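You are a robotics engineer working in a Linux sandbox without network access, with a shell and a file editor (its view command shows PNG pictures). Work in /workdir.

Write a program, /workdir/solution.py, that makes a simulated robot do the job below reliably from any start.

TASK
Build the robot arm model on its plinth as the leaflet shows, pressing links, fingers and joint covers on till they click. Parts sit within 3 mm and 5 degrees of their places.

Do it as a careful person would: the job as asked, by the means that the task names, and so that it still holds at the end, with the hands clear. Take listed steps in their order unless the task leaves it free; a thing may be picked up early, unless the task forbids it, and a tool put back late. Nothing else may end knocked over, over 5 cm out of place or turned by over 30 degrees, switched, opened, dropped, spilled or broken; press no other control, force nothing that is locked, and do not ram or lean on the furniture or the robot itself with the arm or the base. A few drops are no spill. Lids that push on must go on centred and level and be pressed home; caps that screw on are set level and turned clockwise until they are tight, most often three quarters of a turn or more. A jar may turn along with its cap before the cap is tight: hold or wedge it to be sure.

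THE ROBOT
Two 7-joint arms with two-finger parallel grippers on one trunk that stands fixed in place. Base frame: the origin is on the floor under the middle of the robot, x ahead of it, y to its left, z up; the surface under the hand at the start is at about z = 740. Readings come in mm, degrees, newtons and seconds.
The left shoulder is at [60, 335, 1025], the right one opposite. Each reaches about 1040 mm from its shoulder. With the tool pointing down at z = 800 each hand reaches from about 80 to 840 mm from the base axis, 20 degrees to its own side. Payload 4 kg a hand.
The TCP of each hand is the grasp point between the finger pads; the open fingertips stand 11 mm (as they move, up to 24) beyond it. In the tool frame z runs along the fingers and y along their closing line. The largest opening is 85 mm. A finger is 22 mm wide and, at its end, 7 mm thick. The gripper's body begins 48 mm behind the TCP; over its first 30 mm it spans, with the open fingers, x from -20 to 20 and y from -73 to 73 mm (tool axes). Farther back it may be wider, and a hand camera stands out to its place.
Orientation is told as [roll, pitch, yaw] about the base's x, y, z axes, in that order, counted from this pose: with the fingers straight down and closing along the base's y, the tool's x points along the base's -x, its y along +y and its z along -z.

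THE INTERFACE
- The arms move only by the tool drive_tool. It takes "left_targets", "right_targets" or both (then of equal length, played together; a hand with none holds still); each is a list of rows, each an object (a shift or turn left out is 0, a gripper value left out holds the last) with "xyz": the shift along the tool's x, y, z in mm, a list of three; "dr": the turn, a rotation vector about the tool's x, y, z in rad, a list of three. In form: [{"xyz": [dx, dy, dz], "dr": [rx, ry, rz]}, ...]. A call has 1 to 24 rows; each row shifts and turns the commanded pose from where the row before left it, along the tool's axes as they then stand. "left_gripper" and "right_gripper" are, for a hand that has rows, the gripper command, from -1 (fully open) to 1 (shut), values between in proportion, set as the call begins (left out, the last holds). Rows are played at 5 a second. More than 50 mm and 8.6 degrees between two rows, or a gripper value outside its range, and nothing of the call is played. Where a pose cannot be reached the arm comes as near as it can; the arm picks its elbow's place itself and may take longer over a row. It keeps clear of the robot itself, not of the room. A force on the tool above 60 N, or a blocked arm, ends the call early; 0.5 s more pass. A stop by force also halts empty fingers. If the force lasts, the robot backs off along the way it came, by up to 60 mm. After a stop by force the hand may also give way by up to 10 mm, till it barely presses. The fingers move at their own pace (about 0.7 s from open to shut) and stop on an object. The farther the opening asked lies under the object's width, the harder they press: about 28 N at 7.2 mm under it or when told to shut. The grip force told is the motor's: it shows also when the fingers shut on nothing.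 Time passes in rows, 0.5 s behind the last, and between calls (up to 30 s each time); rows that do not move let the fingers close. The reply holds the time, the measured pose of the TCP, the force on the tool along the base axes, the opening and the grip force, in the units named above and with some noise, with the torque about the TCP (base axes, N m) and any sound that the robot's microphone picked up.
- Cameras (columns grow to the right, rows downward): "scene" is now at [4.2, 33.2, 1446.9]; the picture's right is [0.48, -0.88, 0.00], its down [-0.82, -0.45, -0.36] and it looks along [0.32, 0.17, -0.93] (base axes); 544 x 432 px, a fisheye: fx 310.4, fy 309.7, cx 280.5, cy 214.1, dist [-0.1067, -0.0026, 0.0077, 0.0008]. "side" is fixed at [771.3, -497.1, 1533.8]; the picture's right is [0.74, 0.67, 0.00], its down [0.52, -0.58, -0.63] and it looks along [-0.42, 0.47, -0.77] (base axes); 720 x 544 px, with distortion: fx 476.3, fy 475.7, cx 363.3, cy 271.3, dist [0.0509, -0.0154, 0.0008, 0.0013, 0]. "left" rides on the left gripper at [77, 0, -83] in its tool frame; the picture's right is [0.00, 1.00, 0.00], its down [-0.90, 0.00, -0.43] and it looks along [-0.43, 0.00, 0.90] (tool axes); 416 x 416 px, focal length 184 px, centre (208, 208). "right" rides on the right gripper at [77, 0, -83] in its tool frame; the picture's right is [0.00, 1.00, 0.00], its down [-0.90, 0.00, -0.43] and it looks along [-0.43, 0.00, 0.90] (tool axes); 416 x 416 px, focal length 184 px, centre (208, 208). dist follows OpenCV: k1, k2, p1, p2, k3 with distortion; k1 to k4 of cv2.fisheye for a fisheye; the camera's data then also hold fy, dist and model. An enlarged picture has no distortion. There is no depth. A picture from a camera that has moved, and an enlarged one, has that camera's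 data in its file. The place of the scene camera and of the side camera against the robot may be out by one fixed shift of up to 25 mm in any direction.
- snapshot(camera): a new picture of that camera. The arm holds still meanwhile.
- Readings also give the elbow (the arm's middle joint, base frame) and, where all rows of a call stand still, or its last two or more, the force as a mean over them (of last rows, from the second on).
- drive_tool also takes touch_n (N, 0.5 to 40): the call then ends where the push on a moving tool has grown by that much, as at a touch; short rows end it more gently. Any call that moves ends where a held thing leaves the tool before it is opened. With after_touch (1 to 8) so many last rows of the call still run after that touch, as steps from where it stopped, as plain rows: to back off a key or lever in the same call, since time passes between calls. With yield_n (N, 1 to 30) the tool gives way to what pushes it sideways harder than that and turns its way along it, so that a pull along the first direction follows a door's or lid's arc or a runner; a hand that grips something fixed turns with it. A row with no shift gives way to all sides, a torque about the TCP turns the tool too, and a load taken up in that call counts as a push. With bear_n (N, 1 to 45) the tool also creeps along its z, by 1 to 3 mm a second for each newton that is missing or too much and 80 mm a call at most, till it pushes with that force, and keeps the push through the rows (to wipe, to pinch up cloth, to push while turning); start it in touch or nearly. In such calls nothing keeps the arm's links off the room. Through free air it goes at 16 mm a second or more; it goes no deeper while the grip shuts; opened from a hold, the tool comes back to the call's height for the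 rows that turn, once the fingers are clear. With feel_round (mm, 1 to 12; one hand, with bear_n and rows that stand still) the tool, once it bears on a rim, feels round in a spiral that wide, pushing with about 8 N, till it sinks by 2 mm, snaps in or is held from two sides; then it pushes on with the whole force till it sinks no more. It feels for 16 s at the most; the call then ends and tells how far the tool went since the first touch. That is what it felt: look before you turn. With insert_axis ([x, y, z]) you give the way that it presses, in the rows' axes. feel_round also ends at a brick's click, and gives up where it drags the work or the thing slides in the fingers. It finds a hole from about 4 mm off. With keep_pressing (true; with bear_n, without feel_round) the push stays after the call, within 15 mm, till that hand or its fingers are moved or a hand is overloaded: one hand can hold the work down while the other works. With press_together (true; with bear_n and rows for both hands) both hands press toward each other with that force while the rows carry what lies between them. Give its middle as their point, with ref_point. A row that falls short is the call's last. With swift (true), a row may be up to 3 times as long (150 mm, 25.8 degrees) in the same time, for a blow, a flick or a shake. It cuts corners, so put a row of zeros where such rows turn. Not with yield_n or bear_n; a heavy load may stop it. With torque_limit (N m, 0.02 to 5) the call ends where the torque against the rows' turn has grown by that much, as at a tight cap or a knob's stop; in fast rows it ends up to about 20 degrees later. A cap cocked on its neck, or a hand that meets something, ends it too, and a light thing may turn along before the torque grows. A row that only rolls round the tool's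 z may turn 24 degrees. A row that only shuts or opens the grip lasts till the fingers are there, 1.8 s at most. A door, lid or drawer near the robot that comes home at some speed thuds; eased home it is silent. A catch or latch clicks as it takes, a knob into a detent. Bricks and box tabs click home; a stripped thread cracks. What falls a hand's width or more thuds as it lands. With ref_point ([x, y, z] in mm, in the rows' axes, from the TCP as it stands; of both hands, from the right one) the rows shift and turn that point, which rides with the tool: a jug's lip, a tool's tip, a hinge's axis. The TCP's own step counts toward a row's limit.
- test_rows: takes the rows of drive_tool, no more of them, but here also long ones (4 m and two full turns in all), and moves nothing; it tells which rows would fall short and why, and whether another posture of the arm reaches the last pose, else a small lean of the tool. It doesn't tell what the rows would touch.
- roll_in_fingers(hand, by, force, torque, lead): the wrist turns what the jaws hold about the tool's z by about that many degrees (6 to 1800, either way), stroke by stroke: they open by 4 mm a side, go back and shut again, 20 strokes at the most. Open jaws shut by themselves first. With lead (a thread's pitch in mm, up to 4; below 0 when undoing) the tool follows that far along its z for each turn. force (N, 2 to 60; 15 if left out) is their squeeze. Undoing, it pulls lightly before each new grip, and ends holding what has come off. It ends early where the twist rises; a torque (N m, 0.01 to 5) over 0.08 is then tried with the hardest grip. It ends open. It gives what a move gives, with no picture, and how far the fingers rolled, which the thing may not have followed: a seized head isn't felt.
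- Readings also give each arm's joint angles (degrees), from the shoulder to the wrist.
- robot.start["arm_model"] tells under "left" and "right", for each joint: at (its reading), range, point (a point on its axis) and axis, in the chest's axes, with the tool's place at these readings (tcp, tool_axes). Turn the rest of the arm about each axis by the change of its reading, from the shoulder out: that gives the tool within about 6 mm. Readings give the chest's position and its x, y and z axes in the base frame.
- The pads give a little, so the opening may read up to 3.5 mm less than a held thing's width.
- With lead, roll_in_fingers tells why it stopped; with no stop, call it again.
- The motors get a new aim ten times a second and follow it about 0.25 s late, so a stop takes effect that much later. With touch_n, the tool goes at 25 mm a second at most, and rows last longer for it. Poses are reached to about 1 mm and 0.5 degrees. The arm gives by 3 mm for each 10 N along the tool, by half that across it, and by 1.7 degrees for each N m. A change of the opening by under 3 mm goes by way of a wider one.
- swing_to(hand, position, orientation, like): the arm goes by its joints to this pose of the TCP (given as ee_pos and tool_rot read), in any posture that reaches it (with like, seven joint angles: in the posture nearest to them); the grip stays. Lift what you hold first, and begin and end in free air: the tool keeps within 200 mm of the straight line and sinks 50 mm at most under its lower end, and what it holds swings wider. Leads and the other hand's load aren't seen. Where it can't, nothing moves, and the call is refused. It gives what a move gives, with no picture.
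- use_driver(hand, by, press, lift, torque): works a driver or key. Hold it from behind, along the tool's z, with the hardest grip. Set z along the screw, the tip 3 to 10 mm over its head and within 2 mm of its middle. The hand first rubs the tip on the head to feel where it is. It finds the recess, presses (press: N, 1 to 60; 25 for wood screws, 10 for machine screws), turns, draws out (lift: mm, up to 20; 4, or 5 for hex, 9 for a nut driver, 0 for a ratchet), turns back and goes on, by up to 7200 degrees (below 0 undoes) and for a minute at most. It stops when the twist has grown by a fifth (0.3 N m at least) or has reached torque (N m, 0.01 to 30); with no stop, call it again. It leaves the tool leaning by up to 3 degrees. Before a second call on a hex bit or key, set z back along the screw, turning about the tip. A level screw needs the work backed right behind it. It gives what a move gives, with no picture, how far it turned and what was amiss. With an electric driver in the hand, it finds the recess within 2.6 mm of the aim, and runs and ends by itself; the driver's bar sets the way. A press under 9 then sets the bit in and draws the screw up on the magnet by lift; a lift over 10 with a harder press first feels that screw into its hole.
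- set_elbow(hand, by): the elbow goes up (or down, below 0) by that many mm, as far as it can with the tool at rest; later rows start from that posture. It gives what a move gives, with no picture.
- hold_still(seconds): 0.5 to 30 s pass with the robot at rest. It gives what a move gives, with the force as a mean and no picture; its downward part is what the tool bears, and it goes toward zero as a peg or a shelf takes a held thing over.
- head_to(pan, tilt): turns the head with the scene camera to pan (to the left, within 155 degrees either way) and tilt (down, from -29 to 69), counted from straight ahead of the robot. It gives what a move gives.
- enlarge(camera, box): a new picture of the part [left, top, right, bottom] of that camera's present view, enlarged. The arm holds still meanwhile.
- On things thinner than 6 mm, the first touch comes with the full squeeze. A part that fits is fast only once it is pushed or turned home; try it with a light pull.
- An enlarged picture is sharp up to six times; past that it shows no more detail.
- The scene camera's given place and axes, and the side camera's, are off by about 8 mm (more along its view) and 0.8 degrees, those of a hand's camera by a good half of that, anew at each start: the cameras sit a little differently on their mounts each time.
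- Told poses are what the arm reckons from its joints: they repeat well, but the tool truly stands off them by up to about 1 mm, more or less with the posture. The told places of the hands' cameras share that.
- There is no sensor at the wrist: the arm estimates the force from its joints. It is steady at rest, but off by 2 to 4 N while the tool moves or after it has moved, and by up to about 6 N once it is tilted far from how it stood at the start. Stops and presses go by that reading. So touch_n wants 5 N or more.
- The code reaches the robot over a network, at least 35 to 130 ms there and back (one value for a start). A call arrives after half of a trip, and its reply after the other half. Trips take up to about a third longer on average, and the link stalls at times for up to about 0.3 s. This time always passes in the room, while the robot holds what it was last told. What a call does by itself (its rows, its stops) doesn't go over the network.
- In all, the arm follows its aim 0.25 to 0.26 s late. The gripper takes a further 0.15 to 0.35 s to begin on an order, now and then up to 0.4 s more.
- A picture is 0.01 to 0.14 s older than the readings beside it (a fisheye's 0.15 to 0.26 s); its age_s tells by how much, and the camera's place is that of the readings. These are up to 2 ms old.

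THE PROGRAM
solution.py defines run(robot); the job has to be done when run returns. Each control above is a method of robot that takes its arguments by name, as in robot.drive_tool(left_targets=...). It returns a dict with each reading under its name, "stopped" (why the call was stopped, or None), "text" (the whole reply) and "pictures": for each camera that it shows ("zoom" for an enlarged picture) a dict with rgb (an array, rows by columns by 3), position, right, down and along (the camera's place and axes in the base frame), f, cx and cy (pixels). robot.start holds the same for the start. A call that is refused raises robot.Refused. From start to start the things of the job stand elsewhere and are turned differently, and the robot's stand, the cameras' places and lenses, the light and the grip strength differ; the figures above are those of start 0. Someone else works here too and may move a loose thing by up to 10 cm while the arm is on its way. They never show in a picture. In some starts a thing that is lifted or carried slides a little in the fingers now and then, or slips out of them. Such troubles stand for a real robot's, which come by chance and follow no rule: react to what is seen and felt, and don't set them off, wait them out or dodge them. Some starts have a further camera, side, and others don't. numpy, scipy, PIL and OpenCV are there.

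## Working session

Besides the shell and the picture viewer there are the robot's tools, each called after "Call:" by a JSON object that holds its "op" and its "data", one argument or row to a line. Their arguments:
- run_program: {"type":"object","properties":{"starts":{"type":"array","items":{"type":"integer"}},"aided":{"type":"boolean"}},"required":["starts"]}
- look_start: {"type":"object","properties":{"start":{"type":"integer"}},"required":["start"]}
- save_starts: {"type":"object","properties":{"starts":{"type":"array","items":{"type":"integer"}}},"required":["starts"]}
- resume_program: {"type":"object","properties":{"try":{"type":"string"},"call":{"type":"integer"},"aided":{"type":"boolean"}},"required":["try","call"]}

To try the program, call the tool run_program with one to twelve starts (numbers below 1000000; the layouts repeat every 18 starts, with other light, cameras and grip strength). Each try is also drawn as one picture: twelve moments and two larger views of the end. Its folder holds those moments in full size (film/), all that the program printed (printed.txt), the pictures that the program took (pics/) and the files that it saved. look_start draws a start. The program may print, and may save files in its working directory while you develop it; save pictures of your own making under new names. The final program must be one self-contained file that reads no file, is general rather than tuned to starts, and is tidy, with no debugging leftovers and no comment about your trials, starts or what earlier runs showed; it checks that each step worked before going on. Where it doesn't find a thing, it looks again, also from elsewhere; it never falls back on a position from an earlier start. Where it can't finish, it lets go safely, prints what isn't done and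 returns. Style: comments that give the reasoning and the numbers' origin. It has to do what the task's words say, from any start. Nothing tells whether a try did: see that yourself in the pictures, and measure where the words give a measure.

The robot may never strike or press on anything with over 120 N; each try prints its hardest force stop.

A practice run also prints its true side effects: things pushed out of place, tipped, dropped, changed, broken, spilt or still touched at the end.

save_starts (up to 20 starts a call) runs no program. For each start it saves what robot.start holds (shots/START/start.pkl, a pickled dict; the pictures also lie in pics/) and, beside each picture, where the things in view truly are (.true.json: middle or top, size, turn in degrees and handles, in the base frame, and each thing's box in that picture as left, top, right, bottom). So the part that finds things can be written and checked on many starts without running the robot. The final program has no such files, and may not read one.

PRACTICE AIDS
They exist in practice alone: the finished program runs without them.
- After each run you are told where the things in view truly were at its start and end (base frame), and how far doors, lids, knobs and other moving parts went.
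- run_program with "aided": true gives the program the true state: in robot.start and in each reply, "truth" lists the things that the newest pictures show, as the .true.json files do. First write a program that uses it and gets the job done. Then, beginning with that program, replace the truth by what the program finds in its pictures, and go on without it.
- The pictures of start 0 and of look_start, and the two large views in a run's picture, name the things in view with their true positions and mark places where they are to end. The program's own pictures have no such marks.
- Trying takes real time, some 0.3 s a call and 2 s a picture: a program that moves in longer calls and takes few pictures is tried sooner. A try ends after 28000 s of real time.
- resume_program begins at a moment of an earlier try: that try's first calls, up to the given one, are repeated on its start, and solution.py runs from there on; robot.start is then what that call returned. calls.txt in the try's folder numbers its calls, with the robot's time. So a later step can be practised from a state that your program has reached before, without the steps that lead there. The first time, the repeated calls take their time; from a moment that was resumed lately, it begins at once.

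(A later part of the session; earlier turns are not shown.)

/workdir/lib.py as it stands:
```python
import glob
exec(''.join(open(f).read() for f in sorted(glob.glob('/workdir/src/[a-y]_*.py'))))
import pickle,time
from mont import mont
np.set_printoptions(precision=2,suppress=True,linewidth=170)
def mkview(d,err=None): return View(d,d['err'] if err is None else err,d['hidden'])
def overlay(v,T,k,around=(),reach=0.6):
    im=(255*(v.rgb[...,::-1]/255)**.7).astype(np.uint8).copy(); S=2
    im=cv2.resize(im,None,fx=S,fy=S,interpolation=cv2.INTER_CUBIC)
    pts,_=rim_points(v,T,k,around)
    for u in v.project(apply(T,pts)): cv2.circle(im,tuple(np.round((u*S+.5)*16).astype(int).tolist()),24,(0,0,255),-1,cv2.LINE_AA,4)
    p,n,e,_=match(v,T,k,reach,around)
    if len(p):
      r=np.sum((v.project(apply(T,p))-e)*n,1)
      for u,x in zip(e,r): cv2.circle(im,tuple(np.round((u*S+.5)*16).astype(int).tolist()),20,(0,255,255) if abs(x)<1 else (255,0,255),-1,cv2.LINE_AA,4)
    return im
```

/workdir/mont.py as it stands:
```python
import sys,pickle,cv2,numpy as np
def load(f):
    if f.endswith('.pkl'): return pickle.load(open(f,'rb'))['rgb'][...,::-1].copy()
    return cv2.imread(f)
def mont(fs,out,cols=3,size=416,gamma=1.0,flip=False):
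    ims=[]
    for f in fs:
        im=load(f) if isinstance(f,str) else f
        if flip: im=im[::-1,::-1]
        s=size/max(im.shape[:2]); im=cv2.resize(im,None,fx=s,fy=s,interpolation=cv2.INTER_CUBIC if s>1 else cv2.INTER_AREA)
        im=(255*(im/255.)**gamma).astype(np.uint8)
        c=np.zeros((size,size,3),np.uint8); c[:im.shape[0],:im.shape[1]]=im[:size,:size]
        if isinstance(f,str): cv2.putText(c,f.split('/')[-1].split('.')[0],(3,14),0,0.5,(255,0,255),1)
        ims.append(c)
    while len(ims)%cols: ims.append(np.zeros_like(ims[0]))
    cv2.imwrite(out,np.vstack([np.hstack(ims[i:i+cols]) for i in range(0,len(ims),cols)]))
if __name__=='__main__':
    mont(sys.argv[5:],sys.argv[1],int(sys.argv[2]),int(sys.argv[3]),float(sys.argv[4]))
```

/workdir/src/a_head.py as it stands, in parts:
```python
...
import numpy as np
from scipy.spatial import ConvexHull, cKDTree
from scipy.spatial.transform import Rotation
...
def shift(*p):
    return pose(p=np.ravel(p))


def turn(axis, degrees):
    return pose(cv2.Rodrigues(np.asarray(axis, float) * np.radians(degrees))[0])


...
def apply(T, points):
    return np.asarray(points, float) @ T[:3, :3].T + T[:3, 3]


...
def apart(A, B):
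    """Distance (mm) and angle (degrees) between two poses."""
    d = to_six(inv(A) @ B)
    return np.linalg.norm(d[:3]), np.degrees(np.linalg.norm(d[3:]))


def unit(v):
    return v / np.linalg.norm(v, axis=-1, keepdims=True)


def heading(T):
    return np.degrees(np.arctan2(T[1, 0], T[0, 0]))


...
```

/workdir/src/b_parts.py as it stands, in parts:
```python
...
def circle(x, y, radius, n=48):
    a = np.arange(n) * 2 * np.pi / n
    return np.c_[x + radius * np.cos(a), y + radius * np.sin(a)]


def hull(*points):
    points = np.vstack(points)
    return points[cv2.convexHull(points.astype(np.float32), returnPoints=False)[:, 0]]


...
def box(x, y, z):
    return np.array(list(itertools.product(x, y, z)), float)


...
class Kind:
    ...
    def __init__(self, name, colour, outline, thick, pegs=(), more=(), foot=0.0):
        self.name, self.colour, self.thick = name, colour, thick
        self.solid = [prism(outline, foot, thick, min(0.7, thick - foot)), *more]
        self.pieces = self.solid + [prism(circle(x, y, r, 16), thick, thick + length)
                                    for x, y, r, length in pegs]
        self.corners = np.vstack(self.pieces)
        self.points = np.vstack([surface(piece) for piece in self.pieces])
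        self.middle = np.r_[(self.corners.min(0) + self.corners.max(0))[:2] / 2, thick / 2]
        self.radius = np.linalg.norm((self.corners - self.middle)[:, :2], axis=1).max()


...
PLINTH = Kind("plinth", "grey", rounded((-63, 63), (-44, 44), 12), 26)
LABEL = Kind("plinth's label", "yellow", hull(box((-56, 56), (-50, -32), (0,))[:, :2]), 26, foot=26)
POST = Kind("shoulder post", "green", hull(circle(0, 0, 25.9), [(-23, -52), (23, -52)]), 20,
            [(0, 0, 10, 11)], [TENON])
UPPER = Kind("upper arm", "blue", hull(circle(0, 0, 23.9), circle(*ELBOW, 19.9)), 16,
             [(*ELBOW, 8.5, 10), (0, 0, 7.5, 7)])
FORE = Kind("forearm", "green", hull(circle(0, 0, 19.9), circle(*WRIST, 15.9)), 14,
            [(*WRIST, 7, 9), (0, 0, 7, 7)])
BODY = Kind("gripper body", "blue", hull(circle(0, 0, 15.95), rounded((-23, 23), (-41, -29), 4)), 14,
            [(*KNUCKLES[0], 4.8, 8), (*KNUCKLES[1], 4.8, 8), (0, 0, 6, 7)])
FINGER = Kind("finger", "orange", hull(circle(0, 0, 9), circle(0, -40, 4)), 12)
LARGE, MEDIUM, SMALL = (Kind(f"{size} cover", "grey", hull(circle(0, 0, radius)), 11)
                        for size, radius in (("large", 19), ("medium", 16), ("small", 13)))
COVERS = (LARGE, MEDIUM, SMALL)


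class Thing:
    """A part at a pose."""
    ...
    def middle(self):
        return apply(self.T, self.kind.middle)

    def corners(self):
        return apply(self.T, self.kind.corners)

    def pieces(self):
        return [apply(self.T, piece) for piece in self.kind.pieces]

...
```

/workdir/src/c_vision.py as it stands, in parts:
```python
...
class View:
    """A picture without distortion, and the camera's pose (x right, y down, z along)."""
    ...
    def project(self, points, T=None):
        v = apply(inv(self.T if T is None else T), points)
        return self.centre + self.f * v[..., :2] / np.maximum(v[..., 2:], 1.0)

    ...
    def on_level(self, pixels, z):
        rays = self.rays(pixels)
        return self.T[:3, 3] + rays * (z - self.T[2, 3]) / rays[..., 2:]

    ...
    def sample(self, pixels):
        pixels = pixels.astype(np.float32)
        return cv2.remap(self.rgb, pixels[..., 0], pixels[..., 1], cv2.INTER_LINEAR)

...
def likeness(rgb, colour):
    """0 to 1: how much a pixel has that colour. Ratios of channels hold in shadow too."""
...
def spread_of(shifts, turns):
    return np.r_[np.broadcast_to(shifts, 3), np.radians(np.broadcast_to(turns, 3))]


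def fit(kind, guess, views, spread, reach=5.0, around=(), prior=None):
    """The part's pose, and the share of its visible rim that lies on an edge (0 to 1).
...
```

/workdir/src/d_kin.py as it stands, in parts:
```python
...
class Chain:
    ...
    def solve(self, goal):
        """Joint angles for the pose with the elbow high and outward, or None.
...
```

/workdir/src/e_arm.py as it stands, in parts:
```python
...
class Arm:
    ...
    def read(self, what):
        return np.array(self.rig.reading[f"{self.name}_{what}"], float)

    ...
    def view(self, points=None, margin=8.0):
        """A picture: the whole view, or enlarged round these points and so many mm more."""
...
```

View /workdir/tmp/a.png

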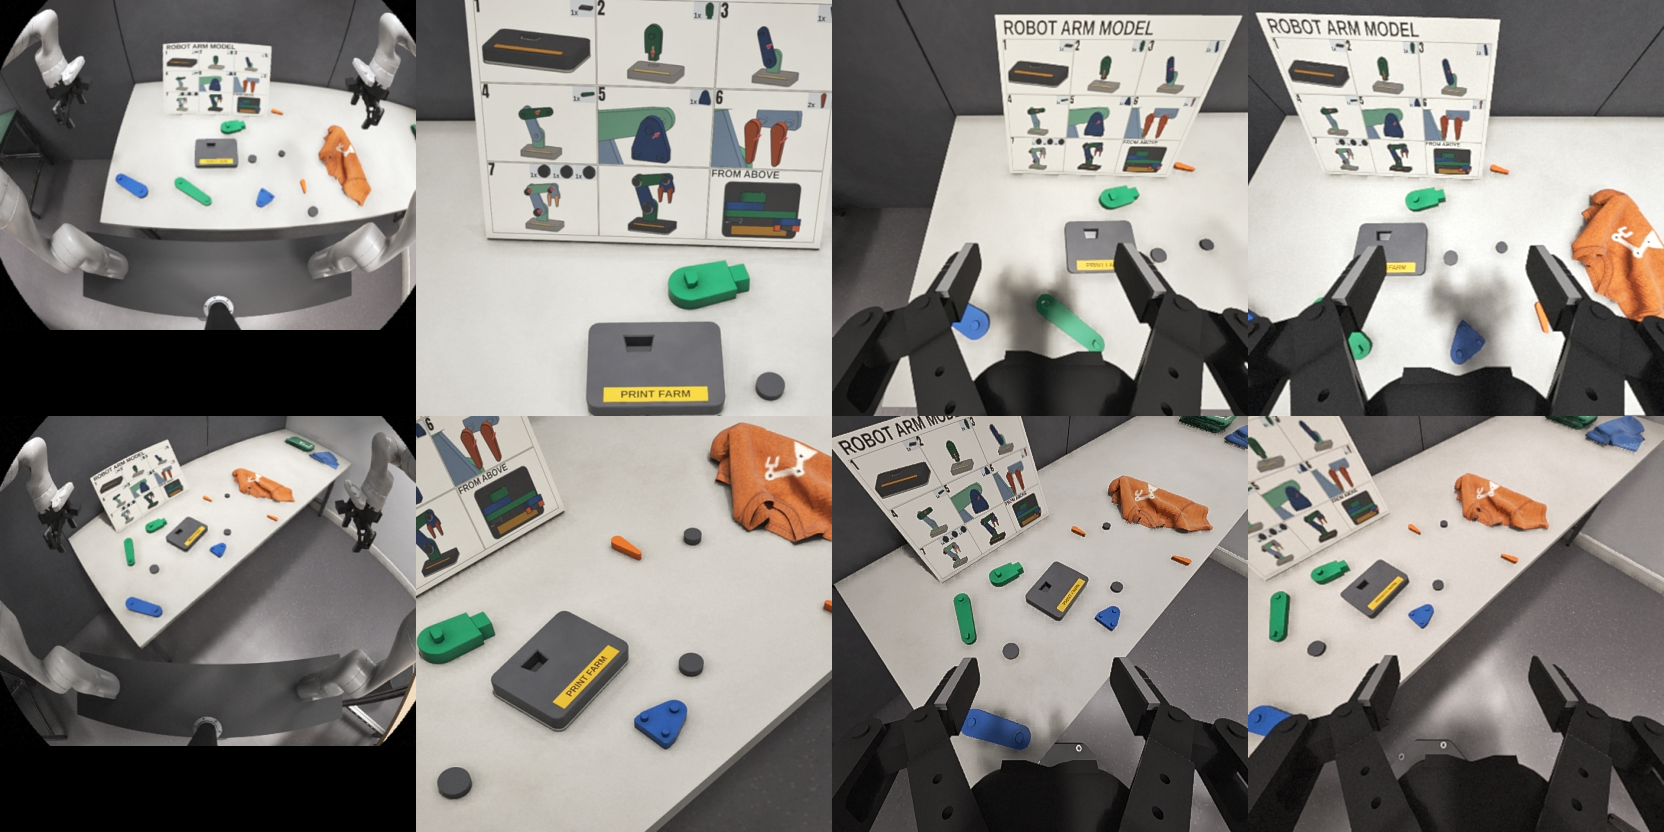

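```bash
cd /workdir; cat > src/g_find.py <<'E'


# --------------------------------------------------------------------------------------
# Finding things in pictures
# --------------------------------------------------------------------------------------

def top_view(tiles, offset):
    """Joins pictures from one place into one that looks straight down, a pixel to about a mm."""
    eye = np.array(tiles[0]["position"])
    top = View({"rgb": np.zeros((950, 1250, 3)), "position": eye, "right": -Y, "down": -X,
                "along": -Z, "f": 720.0, "cx": 550.0, "cy": 1050.0})
    far = eye + 500 * top.rays(np.stack(np.meshgrid(*map(np.arange, top.size)), -1))
    best = np.zeros(top.rgb.shape[:2])
    for tile in map(View, tiles):
        pixels = tile.project(far)
        depth = np.minimum(pixels, tile.size - 1 - pixels).min(-1)      # from the tile's border
        top.rgb[depth > best] = tile.sample(pixels)[depth > best]
        best = np.maximum(best, depth)
    top.T = shift(offset) @ top.told
    return top


def blobs(mask, least):
    """The connected patches of a mask with at least so many pixels, as (column, row) lists."""
    n, labels, stats, _ = cv2.connectedComponentsWithStats(mask.astype(np.uint8))
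    for k in np.flatnonzero(stats[1:, cv2.CC_STAT_AREA] >= least) + 1:
        x, y, w, h = stats[k, :4]
        yield np.argwhere(labels[y:y + h, x:x + w] == k)[:, ::-1] + (x, y)


def disc(size):
    return cv2.getStructuringElement(cv2.MORPH_ELLIPSE, (int(size) | 1,) * 2)


def colour_mask(view, colour, scale):
    """The pixels of that colour; scale is pixels to a mm. Grey is what is darker than its surround."""
    rgb = cv2.GaussianBlur(view.rgb, (0, 0), max(0.6, 0.4 * scale))
    if colour == "grey":
        value = rgb.max(-1) + 5
        surround = cv2.morphologyEx(value, cv2.MORPH_CLOSE, np.ones((int(50 * scale) | 1,) * 2))
        darkest = cv2.erode(value, np.ones((int(5 * scale) | 1,) * 2))
        brightest = cv2.dilate(value, np.ones((int(5 * scale) | 1,) * 2))
        mask = (value < 0.62 * surround) & (np.ptp(rgb, axis=2) < 0.3 * value + 3)
        # A sharp step from dark to lighter parts a cover from a soft shadow next to it.
        mask &= (brightest < 1.3 * darkest) | (value < (darkest + brightest) / 2)
    else:
        mask = likeness(rgb, colour) > 0.5
        if colour == "yellow":      # closes the lettering
            mask = cv2.morphologyEx(mask.astype(np.uint8), cv2.MORPH_CLOSE, disc(5 * scale))
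    mask = cv2.morphologyEx(mask.astype(np.uint8), cv2.MORPH_OPEN, disc(max(3, 2.5 * scale)))
    return mask & (1 - view.mask(view.hidden))


def overlap(view, blob, T, kind):
    """Moves the pose level till the part's silhouette is centred on the blob; and how alike they are."""
    for _ in range(2):
        outlines = [cv2.convexHull(view.project(apply(T, piece)).astype(np.float32))[:, 0]
                    for piece in kind.pieces]
        both = np.vstack([blob, *outlines])
        corner, size = np.floor(both.min(0)), np.minimum(np.ptp(both, axis=0), 2000).astype(int) + 3
        drawn = np.zeros(size[::-1], np.uint8)
        for outline in outlines:
            cv2.fillConvexPoly(drawn, np.round(outline - corner).astype(np.int32), 1)
        moments = cv2.moments(drawn)
        centre = corner + np.array([moments["m10"], moments["m01"]]) / max(moments["m00"], 1)
        height = apply(T, kind.middle)[2]
        T = shift(view.on_level(blob.mean(0), height) - view.on_level(centre, height)) @ T
    spots = np.minimum(blob - corner, size - 1).astype(int)
    common = drawn[spots[:, 1], spots[:, 0]].sum()
    return T, common / (len(blob) + moments["m00"] - common)


def sightings(view, kinds, level, around=()):
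    """The parts of these kinds that lie at that level in the view, as (score, Thing), best first."""
    scale = view.f / abs(view.T[2, 3] - level)
    found = []
    for colour in {kind.colour for kind in kinds}:
        mask = colour_mask(view, colour, scale) & (1 - view.mask(around, 1))
        for blob in blobs(mask, 100 * scale ** 2):
            if view.rays(blob.mean(0))[2] > -0.3:       # too near the horizon to be on the table
                continue
            options = []
            for kind in (kind for kind in kinds if kind.colour == colour):
                spot = shift(view.on_level(blob.mean(0), level + kind.middle[2]))
                poses = [spot @ turn(Z, yaw) @ shift(-kind.middle)
                         for yaw in ([0] if kind in COVERS else range(0, 360, 10))]
                area = view.mask([apply(poses[0], piece) for piece in kind.pieces]).sum()
                if 0.55 * area < len(blob) < 1.7 * area:
                    tried = sorted((overlap(view, blob, T, kind) for T in poses), key=lambda t: -t[1])
                    flipped = [t for t in tried if apart(t[0], tried[0][0])[1] > 50]
                    options += [(kind, *t) for t in tried[:1] + flipped[:1] if t[1] > 0.6]
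            rated = []
            for kind, T, alike in options:
                T, score = fit(kind, T, [view], spread_of((5, 5, 0.5), (0.2, 0.2, 8)), 3.0, around)
                rated.append((score + overlap(view, blob, T, kind)[1] - 1, Thing(kind, T)))
            found += sorted(rated, key=lambda pair: -pair[0])[:1]
    return sorted((pair for pair in found if pair[0] > 0.3), key=lambda pair: -pair[0])


def plinth_sightings(view, level):
    """The poses of the plinth that go with the labels in the view: its grey top lies behind one."""
    for _, label in sightings(view, [LABEL], level):
        both = [label.T, label.T @ shift(LABEL.middle) @ turn(Z, 180) @ shift(-LABEL.middle)]
        top = box((-65, -45, 45, 65), (-15, 10, 40), (PLINTH.thick,))
        values = [view.sample(view.project(apply(T, top))[None]).max(-1).mean() for T in both]
        if min(values) < 0.8 * max(values):
            yield both[np.argmin(values)]


def table_outline(view, level):
    """The hull of the big bright patch, which is the table."""
    value = cv2.GaussianBlur(view.rgb, (0, 0), 2).min(-1).astype(np.uint8)
    limit = cv2.threshold(value[value > 0], 0, 255, cv2.THRESH_OTSU)[0]
    bright = cv2.morphologyEx((value > limit).astype(np.uint8), cv2.MORPH_OPEN, disc(21))
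    patch = hull(max(blobs(bright, 1), key=len))
    return hull(view.on_level(patch, level)[:, :2]).astype(np.float32)


def stereo_points(views):
    """Points in space, from corners that are followed through views a few cm apart."""
    greys = [view.rgb.mean(-1).astype(np.uint8) for view in views]
    pixels = [cv2.goodFeaturesToTrack(greys[0], 900, 0.01, 3, mask=1 - views[0].mask(views[0].hidden, 6))]
    for a, b in zip(greys, greys[1:]):
        pixels.append(cv2.calcOpticalFlowPyrLK(a, b, pixels[-1], None, winSize=(11, 11), maxLevel=3)[0])
    pixels = [p[:, 0] for p in pixels]
    rays = [unit(view.rays(p)) for view, p in zip(views, pixels)]
    across = [np.eye(3) - r[:, :, None] * r[:, None] for r in rays]
    eyes = sum(A @ view.T[:3, 3] for A, view in zip(across, views))
    points = np.linalg.solve(sum(across) + 1e-9 * np.eye(3), eyes[..., None])[..., 0]
    miss = np.max([np.linalg.norm(view.project(points) - p, axis=1) for view, p in zip(views, pixels)], 0)
    return points[miss < 0.6]


def tall_things(points, level):
    """The corners of a hull round each big cluster of points well above the table."""
    points = points[(points[:, 2] > level + 25) & (np.linalg.norm(points[:, :2], axis=1) < 1250)]
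    if len(points) < 20:
        return []
    points = points[cKDTree(points).query(points, 4)[0][:, 3] < 35]      # stray matches stand alone
    groups = fcluster(linkage(points), 70, "distance")
    found = []
    for cluster in (points[groups == k] for k in np.unique(groups)):
        if len(cluster) >= 20 and cluster[:, 2].max() > level + 100:
            found.append(np.vstack([cluster, cluster * (1, 1, 0) + level * Z]))
    return found
E
sed -i 's/^from scipy.spatial import ConvexHull, cKDTree/from scipy.cluster.hierarchy import fcluster, linkage\nfrom scipy.spatial import ConvexHull, cKDTree/' src/a_head.py
python3 - <<'E'
s=open('/workdir/src/b_parts.py').read()
s=s.replace("self.middle = np.r_[(self.corners.min(0) + self.corners.max(0))[:2] / 2, thick / 2]","self.middle = np.r_[(self.corners.min(0) + self.corners.max(0))[:2] / 2, (foot + thick) / 2]")
s=s.replace("COVERS = (LARGE, MEDIUM, SMALL)","COVERS = (LARGE, MEDIUM, SMALL)\nKINDS = (POST, UPPER, FORE, BODY, FINGER, *COVERS)")
open('/workdir/src/b_parts.py','w').write(s)
E
cat >> lib.py <<'E'
NAMES={"model plinth":PLINTH,"shoulder post":POST,"upper arm link":UPPER,"forearm link":FORE,"gripper body":BODY,"gripper finger":FINGER,"large joint cover":LARGE,"medium joint cover":MEDIUM,"small joint cover":SMALL}
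def truth_things(truth):
    return [Thing(NAMES[t['name']],shift(t['centre'][0],t['centre'][1],740)@turn(Z,t['yaw'])@shift(-NAMES[t['name']].middle*(1,1,0))) for t in truth if t['name'] in NAMES]
def draw(v,things,im=None,col=(0,0,255)):
    im=v.rgb[...,::-1].astype(np.uint8).copy() if im is None else im
    for t in things:
        for p in t.pieces(): cv2.polylines(im,[cv2.convexHull(np.round(v.project(p)).astype(np.int32))],True,col,1)
    return im
E
cat > tmp/t.py <<'E'
import sys; sys.path.insert(0,'/workdir')
from lib import *
import json
ims=[]
for n in (0,4,9,11,14):
    d=pickle.load(open(f'runs/009_start{n}/data.pkl','rb'))
    tr=[t for f in glob.glob(f'shots/{n}/pics/*side.true.json') for t in json.load(open(f))['things']]
    TT=truth_things(tr)
    t0=time.time(); top=top_view(d['tiles'],(0,0,0)); t1=time.time()
    P=list(plinth_sightings(top,740)); t2=time.time()
    Tl,sc=fit(LABEL,P[0],[top],spread_of((5,5,30),(.2,.2,3)),3)
    off=TT[0].T[:3,3]-Tl[:3,3]
    print(n,len(P),'offset',off,sc,heading(P[0]),heading(TT[0].T))
    top.T=shift(off)@top.told
    S=sightings(top,KINDS,740,Thing(PLINTH,TT[0].T).pieces()); t3=time.time()
    for sc,th in S:
        m=min((t for t in TT if t.kind is th.kind),key=lambda t:np.linalg.norm(t.middle()-th.middle()))
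        print('  %-14s %.2f'%(th.kind.name,sc),th.middle()[:2],(th.middle()-m.middle())[:2],'%.0f'%((heading(th.T)-heading(m.T)+180)%360-180))
    print(' times',np.diff([t0,t1,t2,t3]))
    im=draw(top,[s[1] for s in S])
    o=table_outline(top,740); cv2.polylines(im,[top.project(np.c_[o,np.full(len(o),740)]).astype(np.int32)],True,(255,0,255),2)
    pts=np.vstack([stereo_points([mkview(v) for v in d[h]]) for h in ('left','right')])
    for h,c in (('left',(0,0,255)),('right',(255,0,0))):
      for p in stereo_points([mkview(v) for v in d[h]]):
        if p[2]>765: cv2.circle(im,tuple(top.project(p*(1,1,0)+740*Z).astype(int).tolist()),3,c,-1)
    for c in tall_things(pts,740): cv2.polylines(im,[cv2.convexHull(top.project(c*(1,1,0)+740*Z).astype(np.int32))],True,(0,200,0),2)
    for t in tr:
        if 'leaflet' in t['name']:
            c=apply(shift(t['centre'][0],t['centre'][1],740)@turn(Z,t['yaw']),box((-210,210),(-96,96),(0,))); cv2.polylines(im,[cv2.convexHull(top.project(c).astype(np.int32))],True,(0,255,255),2)
    ims.append(im)
mont(ims,'tmp/a.png',3,620,0.8)
E
python3 tmp/t.py
```

```text
0 1 offset [-0.39 14.59 -2.07] 1.0 -89.37228774525165 -89.0
  finger         0.97 [ 345.33 -298.3 ] [-0.67  0.7 ] -0
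  upper arm      0.96 [350.48 301.88] [ 1.48 -0.12] -1
  forearm        0.95 [330.5   85.48] [0.5  0.48] -1
  shoulder post  0.95 [598.56 -57.36] [-0.44 -0.36] -0
  finger         0.94 [ 687.52 -250.47] [-2.48 -0.47] -0
  gripper body   0.94 [ 302.44 -146.16] [0.44 0.84] 0
  large cover    0.87 [ 249.23 -320.45] [-0.77  0.55] -19
  medium cover   0.85 [ 456.96 -121.05] [-0.04 -0.05] -104
  small cover    0.83 [ 479.4  -234.12] [-1.6  -0.12] 68
 times [0.76 0.14 1.34]
4 1 offset [ 17.45 -20.64  13.65] 1.0 -35.17072085026141 -35.0
  finger         0.97 [902.75  10.77] [-4.25 -0.23] -0
  finger         0.95 [ 782.24 -279.66] [-3.76  1.34] -1
  gripper body   0.95 [598.72 -41.66] [-0.28  0.34] -0
  shoulder post  0.94 [731.23 230.78] [ 0.23 -0.22] -1
  forearm        0.92 [594.82 325.73] [0.82 0.73] -1
  medium cover   0.86 [687.89 -74.48] [-1.11  0.52] -71
  small cover    0.84 [928.21 -83.21] [-4.79 -0.21] 18
  large cover    0.83 [509.12 203.49] [1.12 0.49] 102
  upper arm      0.60 [350.56 224.09] [1.56 1.09] 0
 times [0.71 0.11 1.31]
9 1 offset [ 5.2   9.84 -0.71] 1.0 -87.69165391949169 -88.0
  forearm        0.97 [722.84 265.19] [2.84 2.19] 0
  finger         0.96 [609.09 122.93] [2.09 1.93] -0
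  finger         0.96 [ 432.   -127.96] [-0.    1.04] 0
  upper arm      0.96 [482.96 284.75] [-0.04  1.75] 0
  shoulder post  0.95 [414.02  26.15] [-0.98  1.15] 0
  gripper body   0.94 [ 414.4  -331.52] [-0.6   1.48] -0
  large cover    0.90 [ 399.42 -206.25] [-0.58  0.75] -114
  small cover    0.84 [ 535.88 -316.92] [-0.12  1.08] -22
  medium cover   0.82 [ 719.29 -199.19] [ 2.29 -0.19] -108
 times [0.7  0.13 1.33]
11 1 offset [  3.18 -12.88   9.37] 1.0 -102.39590294142853 -102.0
  gripper body   0.97 [277.3   46.57] [-0.7   0.57] 0
  upper arm      0.96 [296.3 325.2] [-0.7 -0.8] 0
  forearm        0.94 [514.69 288.64] [-1.31 -0.36] -0
  shoulder post  0.94 [339.15 203.61] [-0.85 -0.39] -0
  finger         0.93 [ 526.4  -104.34] [-1.6   0.66] 0
  large cover    0.86 [ 259.84 -108.29] [-0.16  0.71] 180
  medium cover   0.85 [548.73  93.68] [-1.27 -0.32] -93
  small cover    0.84 [ 530.52 -251.92] [-1.48  1.08] 62
  finger         0.66 [ 406.26 -135.88] [-0.74  1.12] 0
  finger         0.30 [831.96 -31.65] [303.96  73.35] -142
 times [0.76 0.15 1.43]
14 1 offset [-14.62  -0.51  19.43] 1.0 -165.64927451257972 -166.0
  gripper body   0.96 [611.94  30.56] [-3.06 -0.44] 1
  forearm        0.92 [590.88 159.94] [-3.12 -1.06] 0
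  upper arm      0.92 [318.74 206.71] [-2.26 -2.29] 0
  finger         0.91 [ 565.02 -341.11] [0.02 0.89] -0
  medium cover   0.86 [ 327.55 -318.62] [ 1.55 -0.62] 61
  large cover    0.86 [ 638.8  -327.81] [-0.2   1.19] -155
  finger         0.86 [ 496.08 -418.5 ] [1.08 0.5 ] -0
  small cover    0.84 [ 440.17 -310.25] [ 1.17 -0.25] 127
  shoulder post  0.74 [483.87  42.57] [-2.13 -1.43] 0
 times [0.7  0.12 1.39]
```

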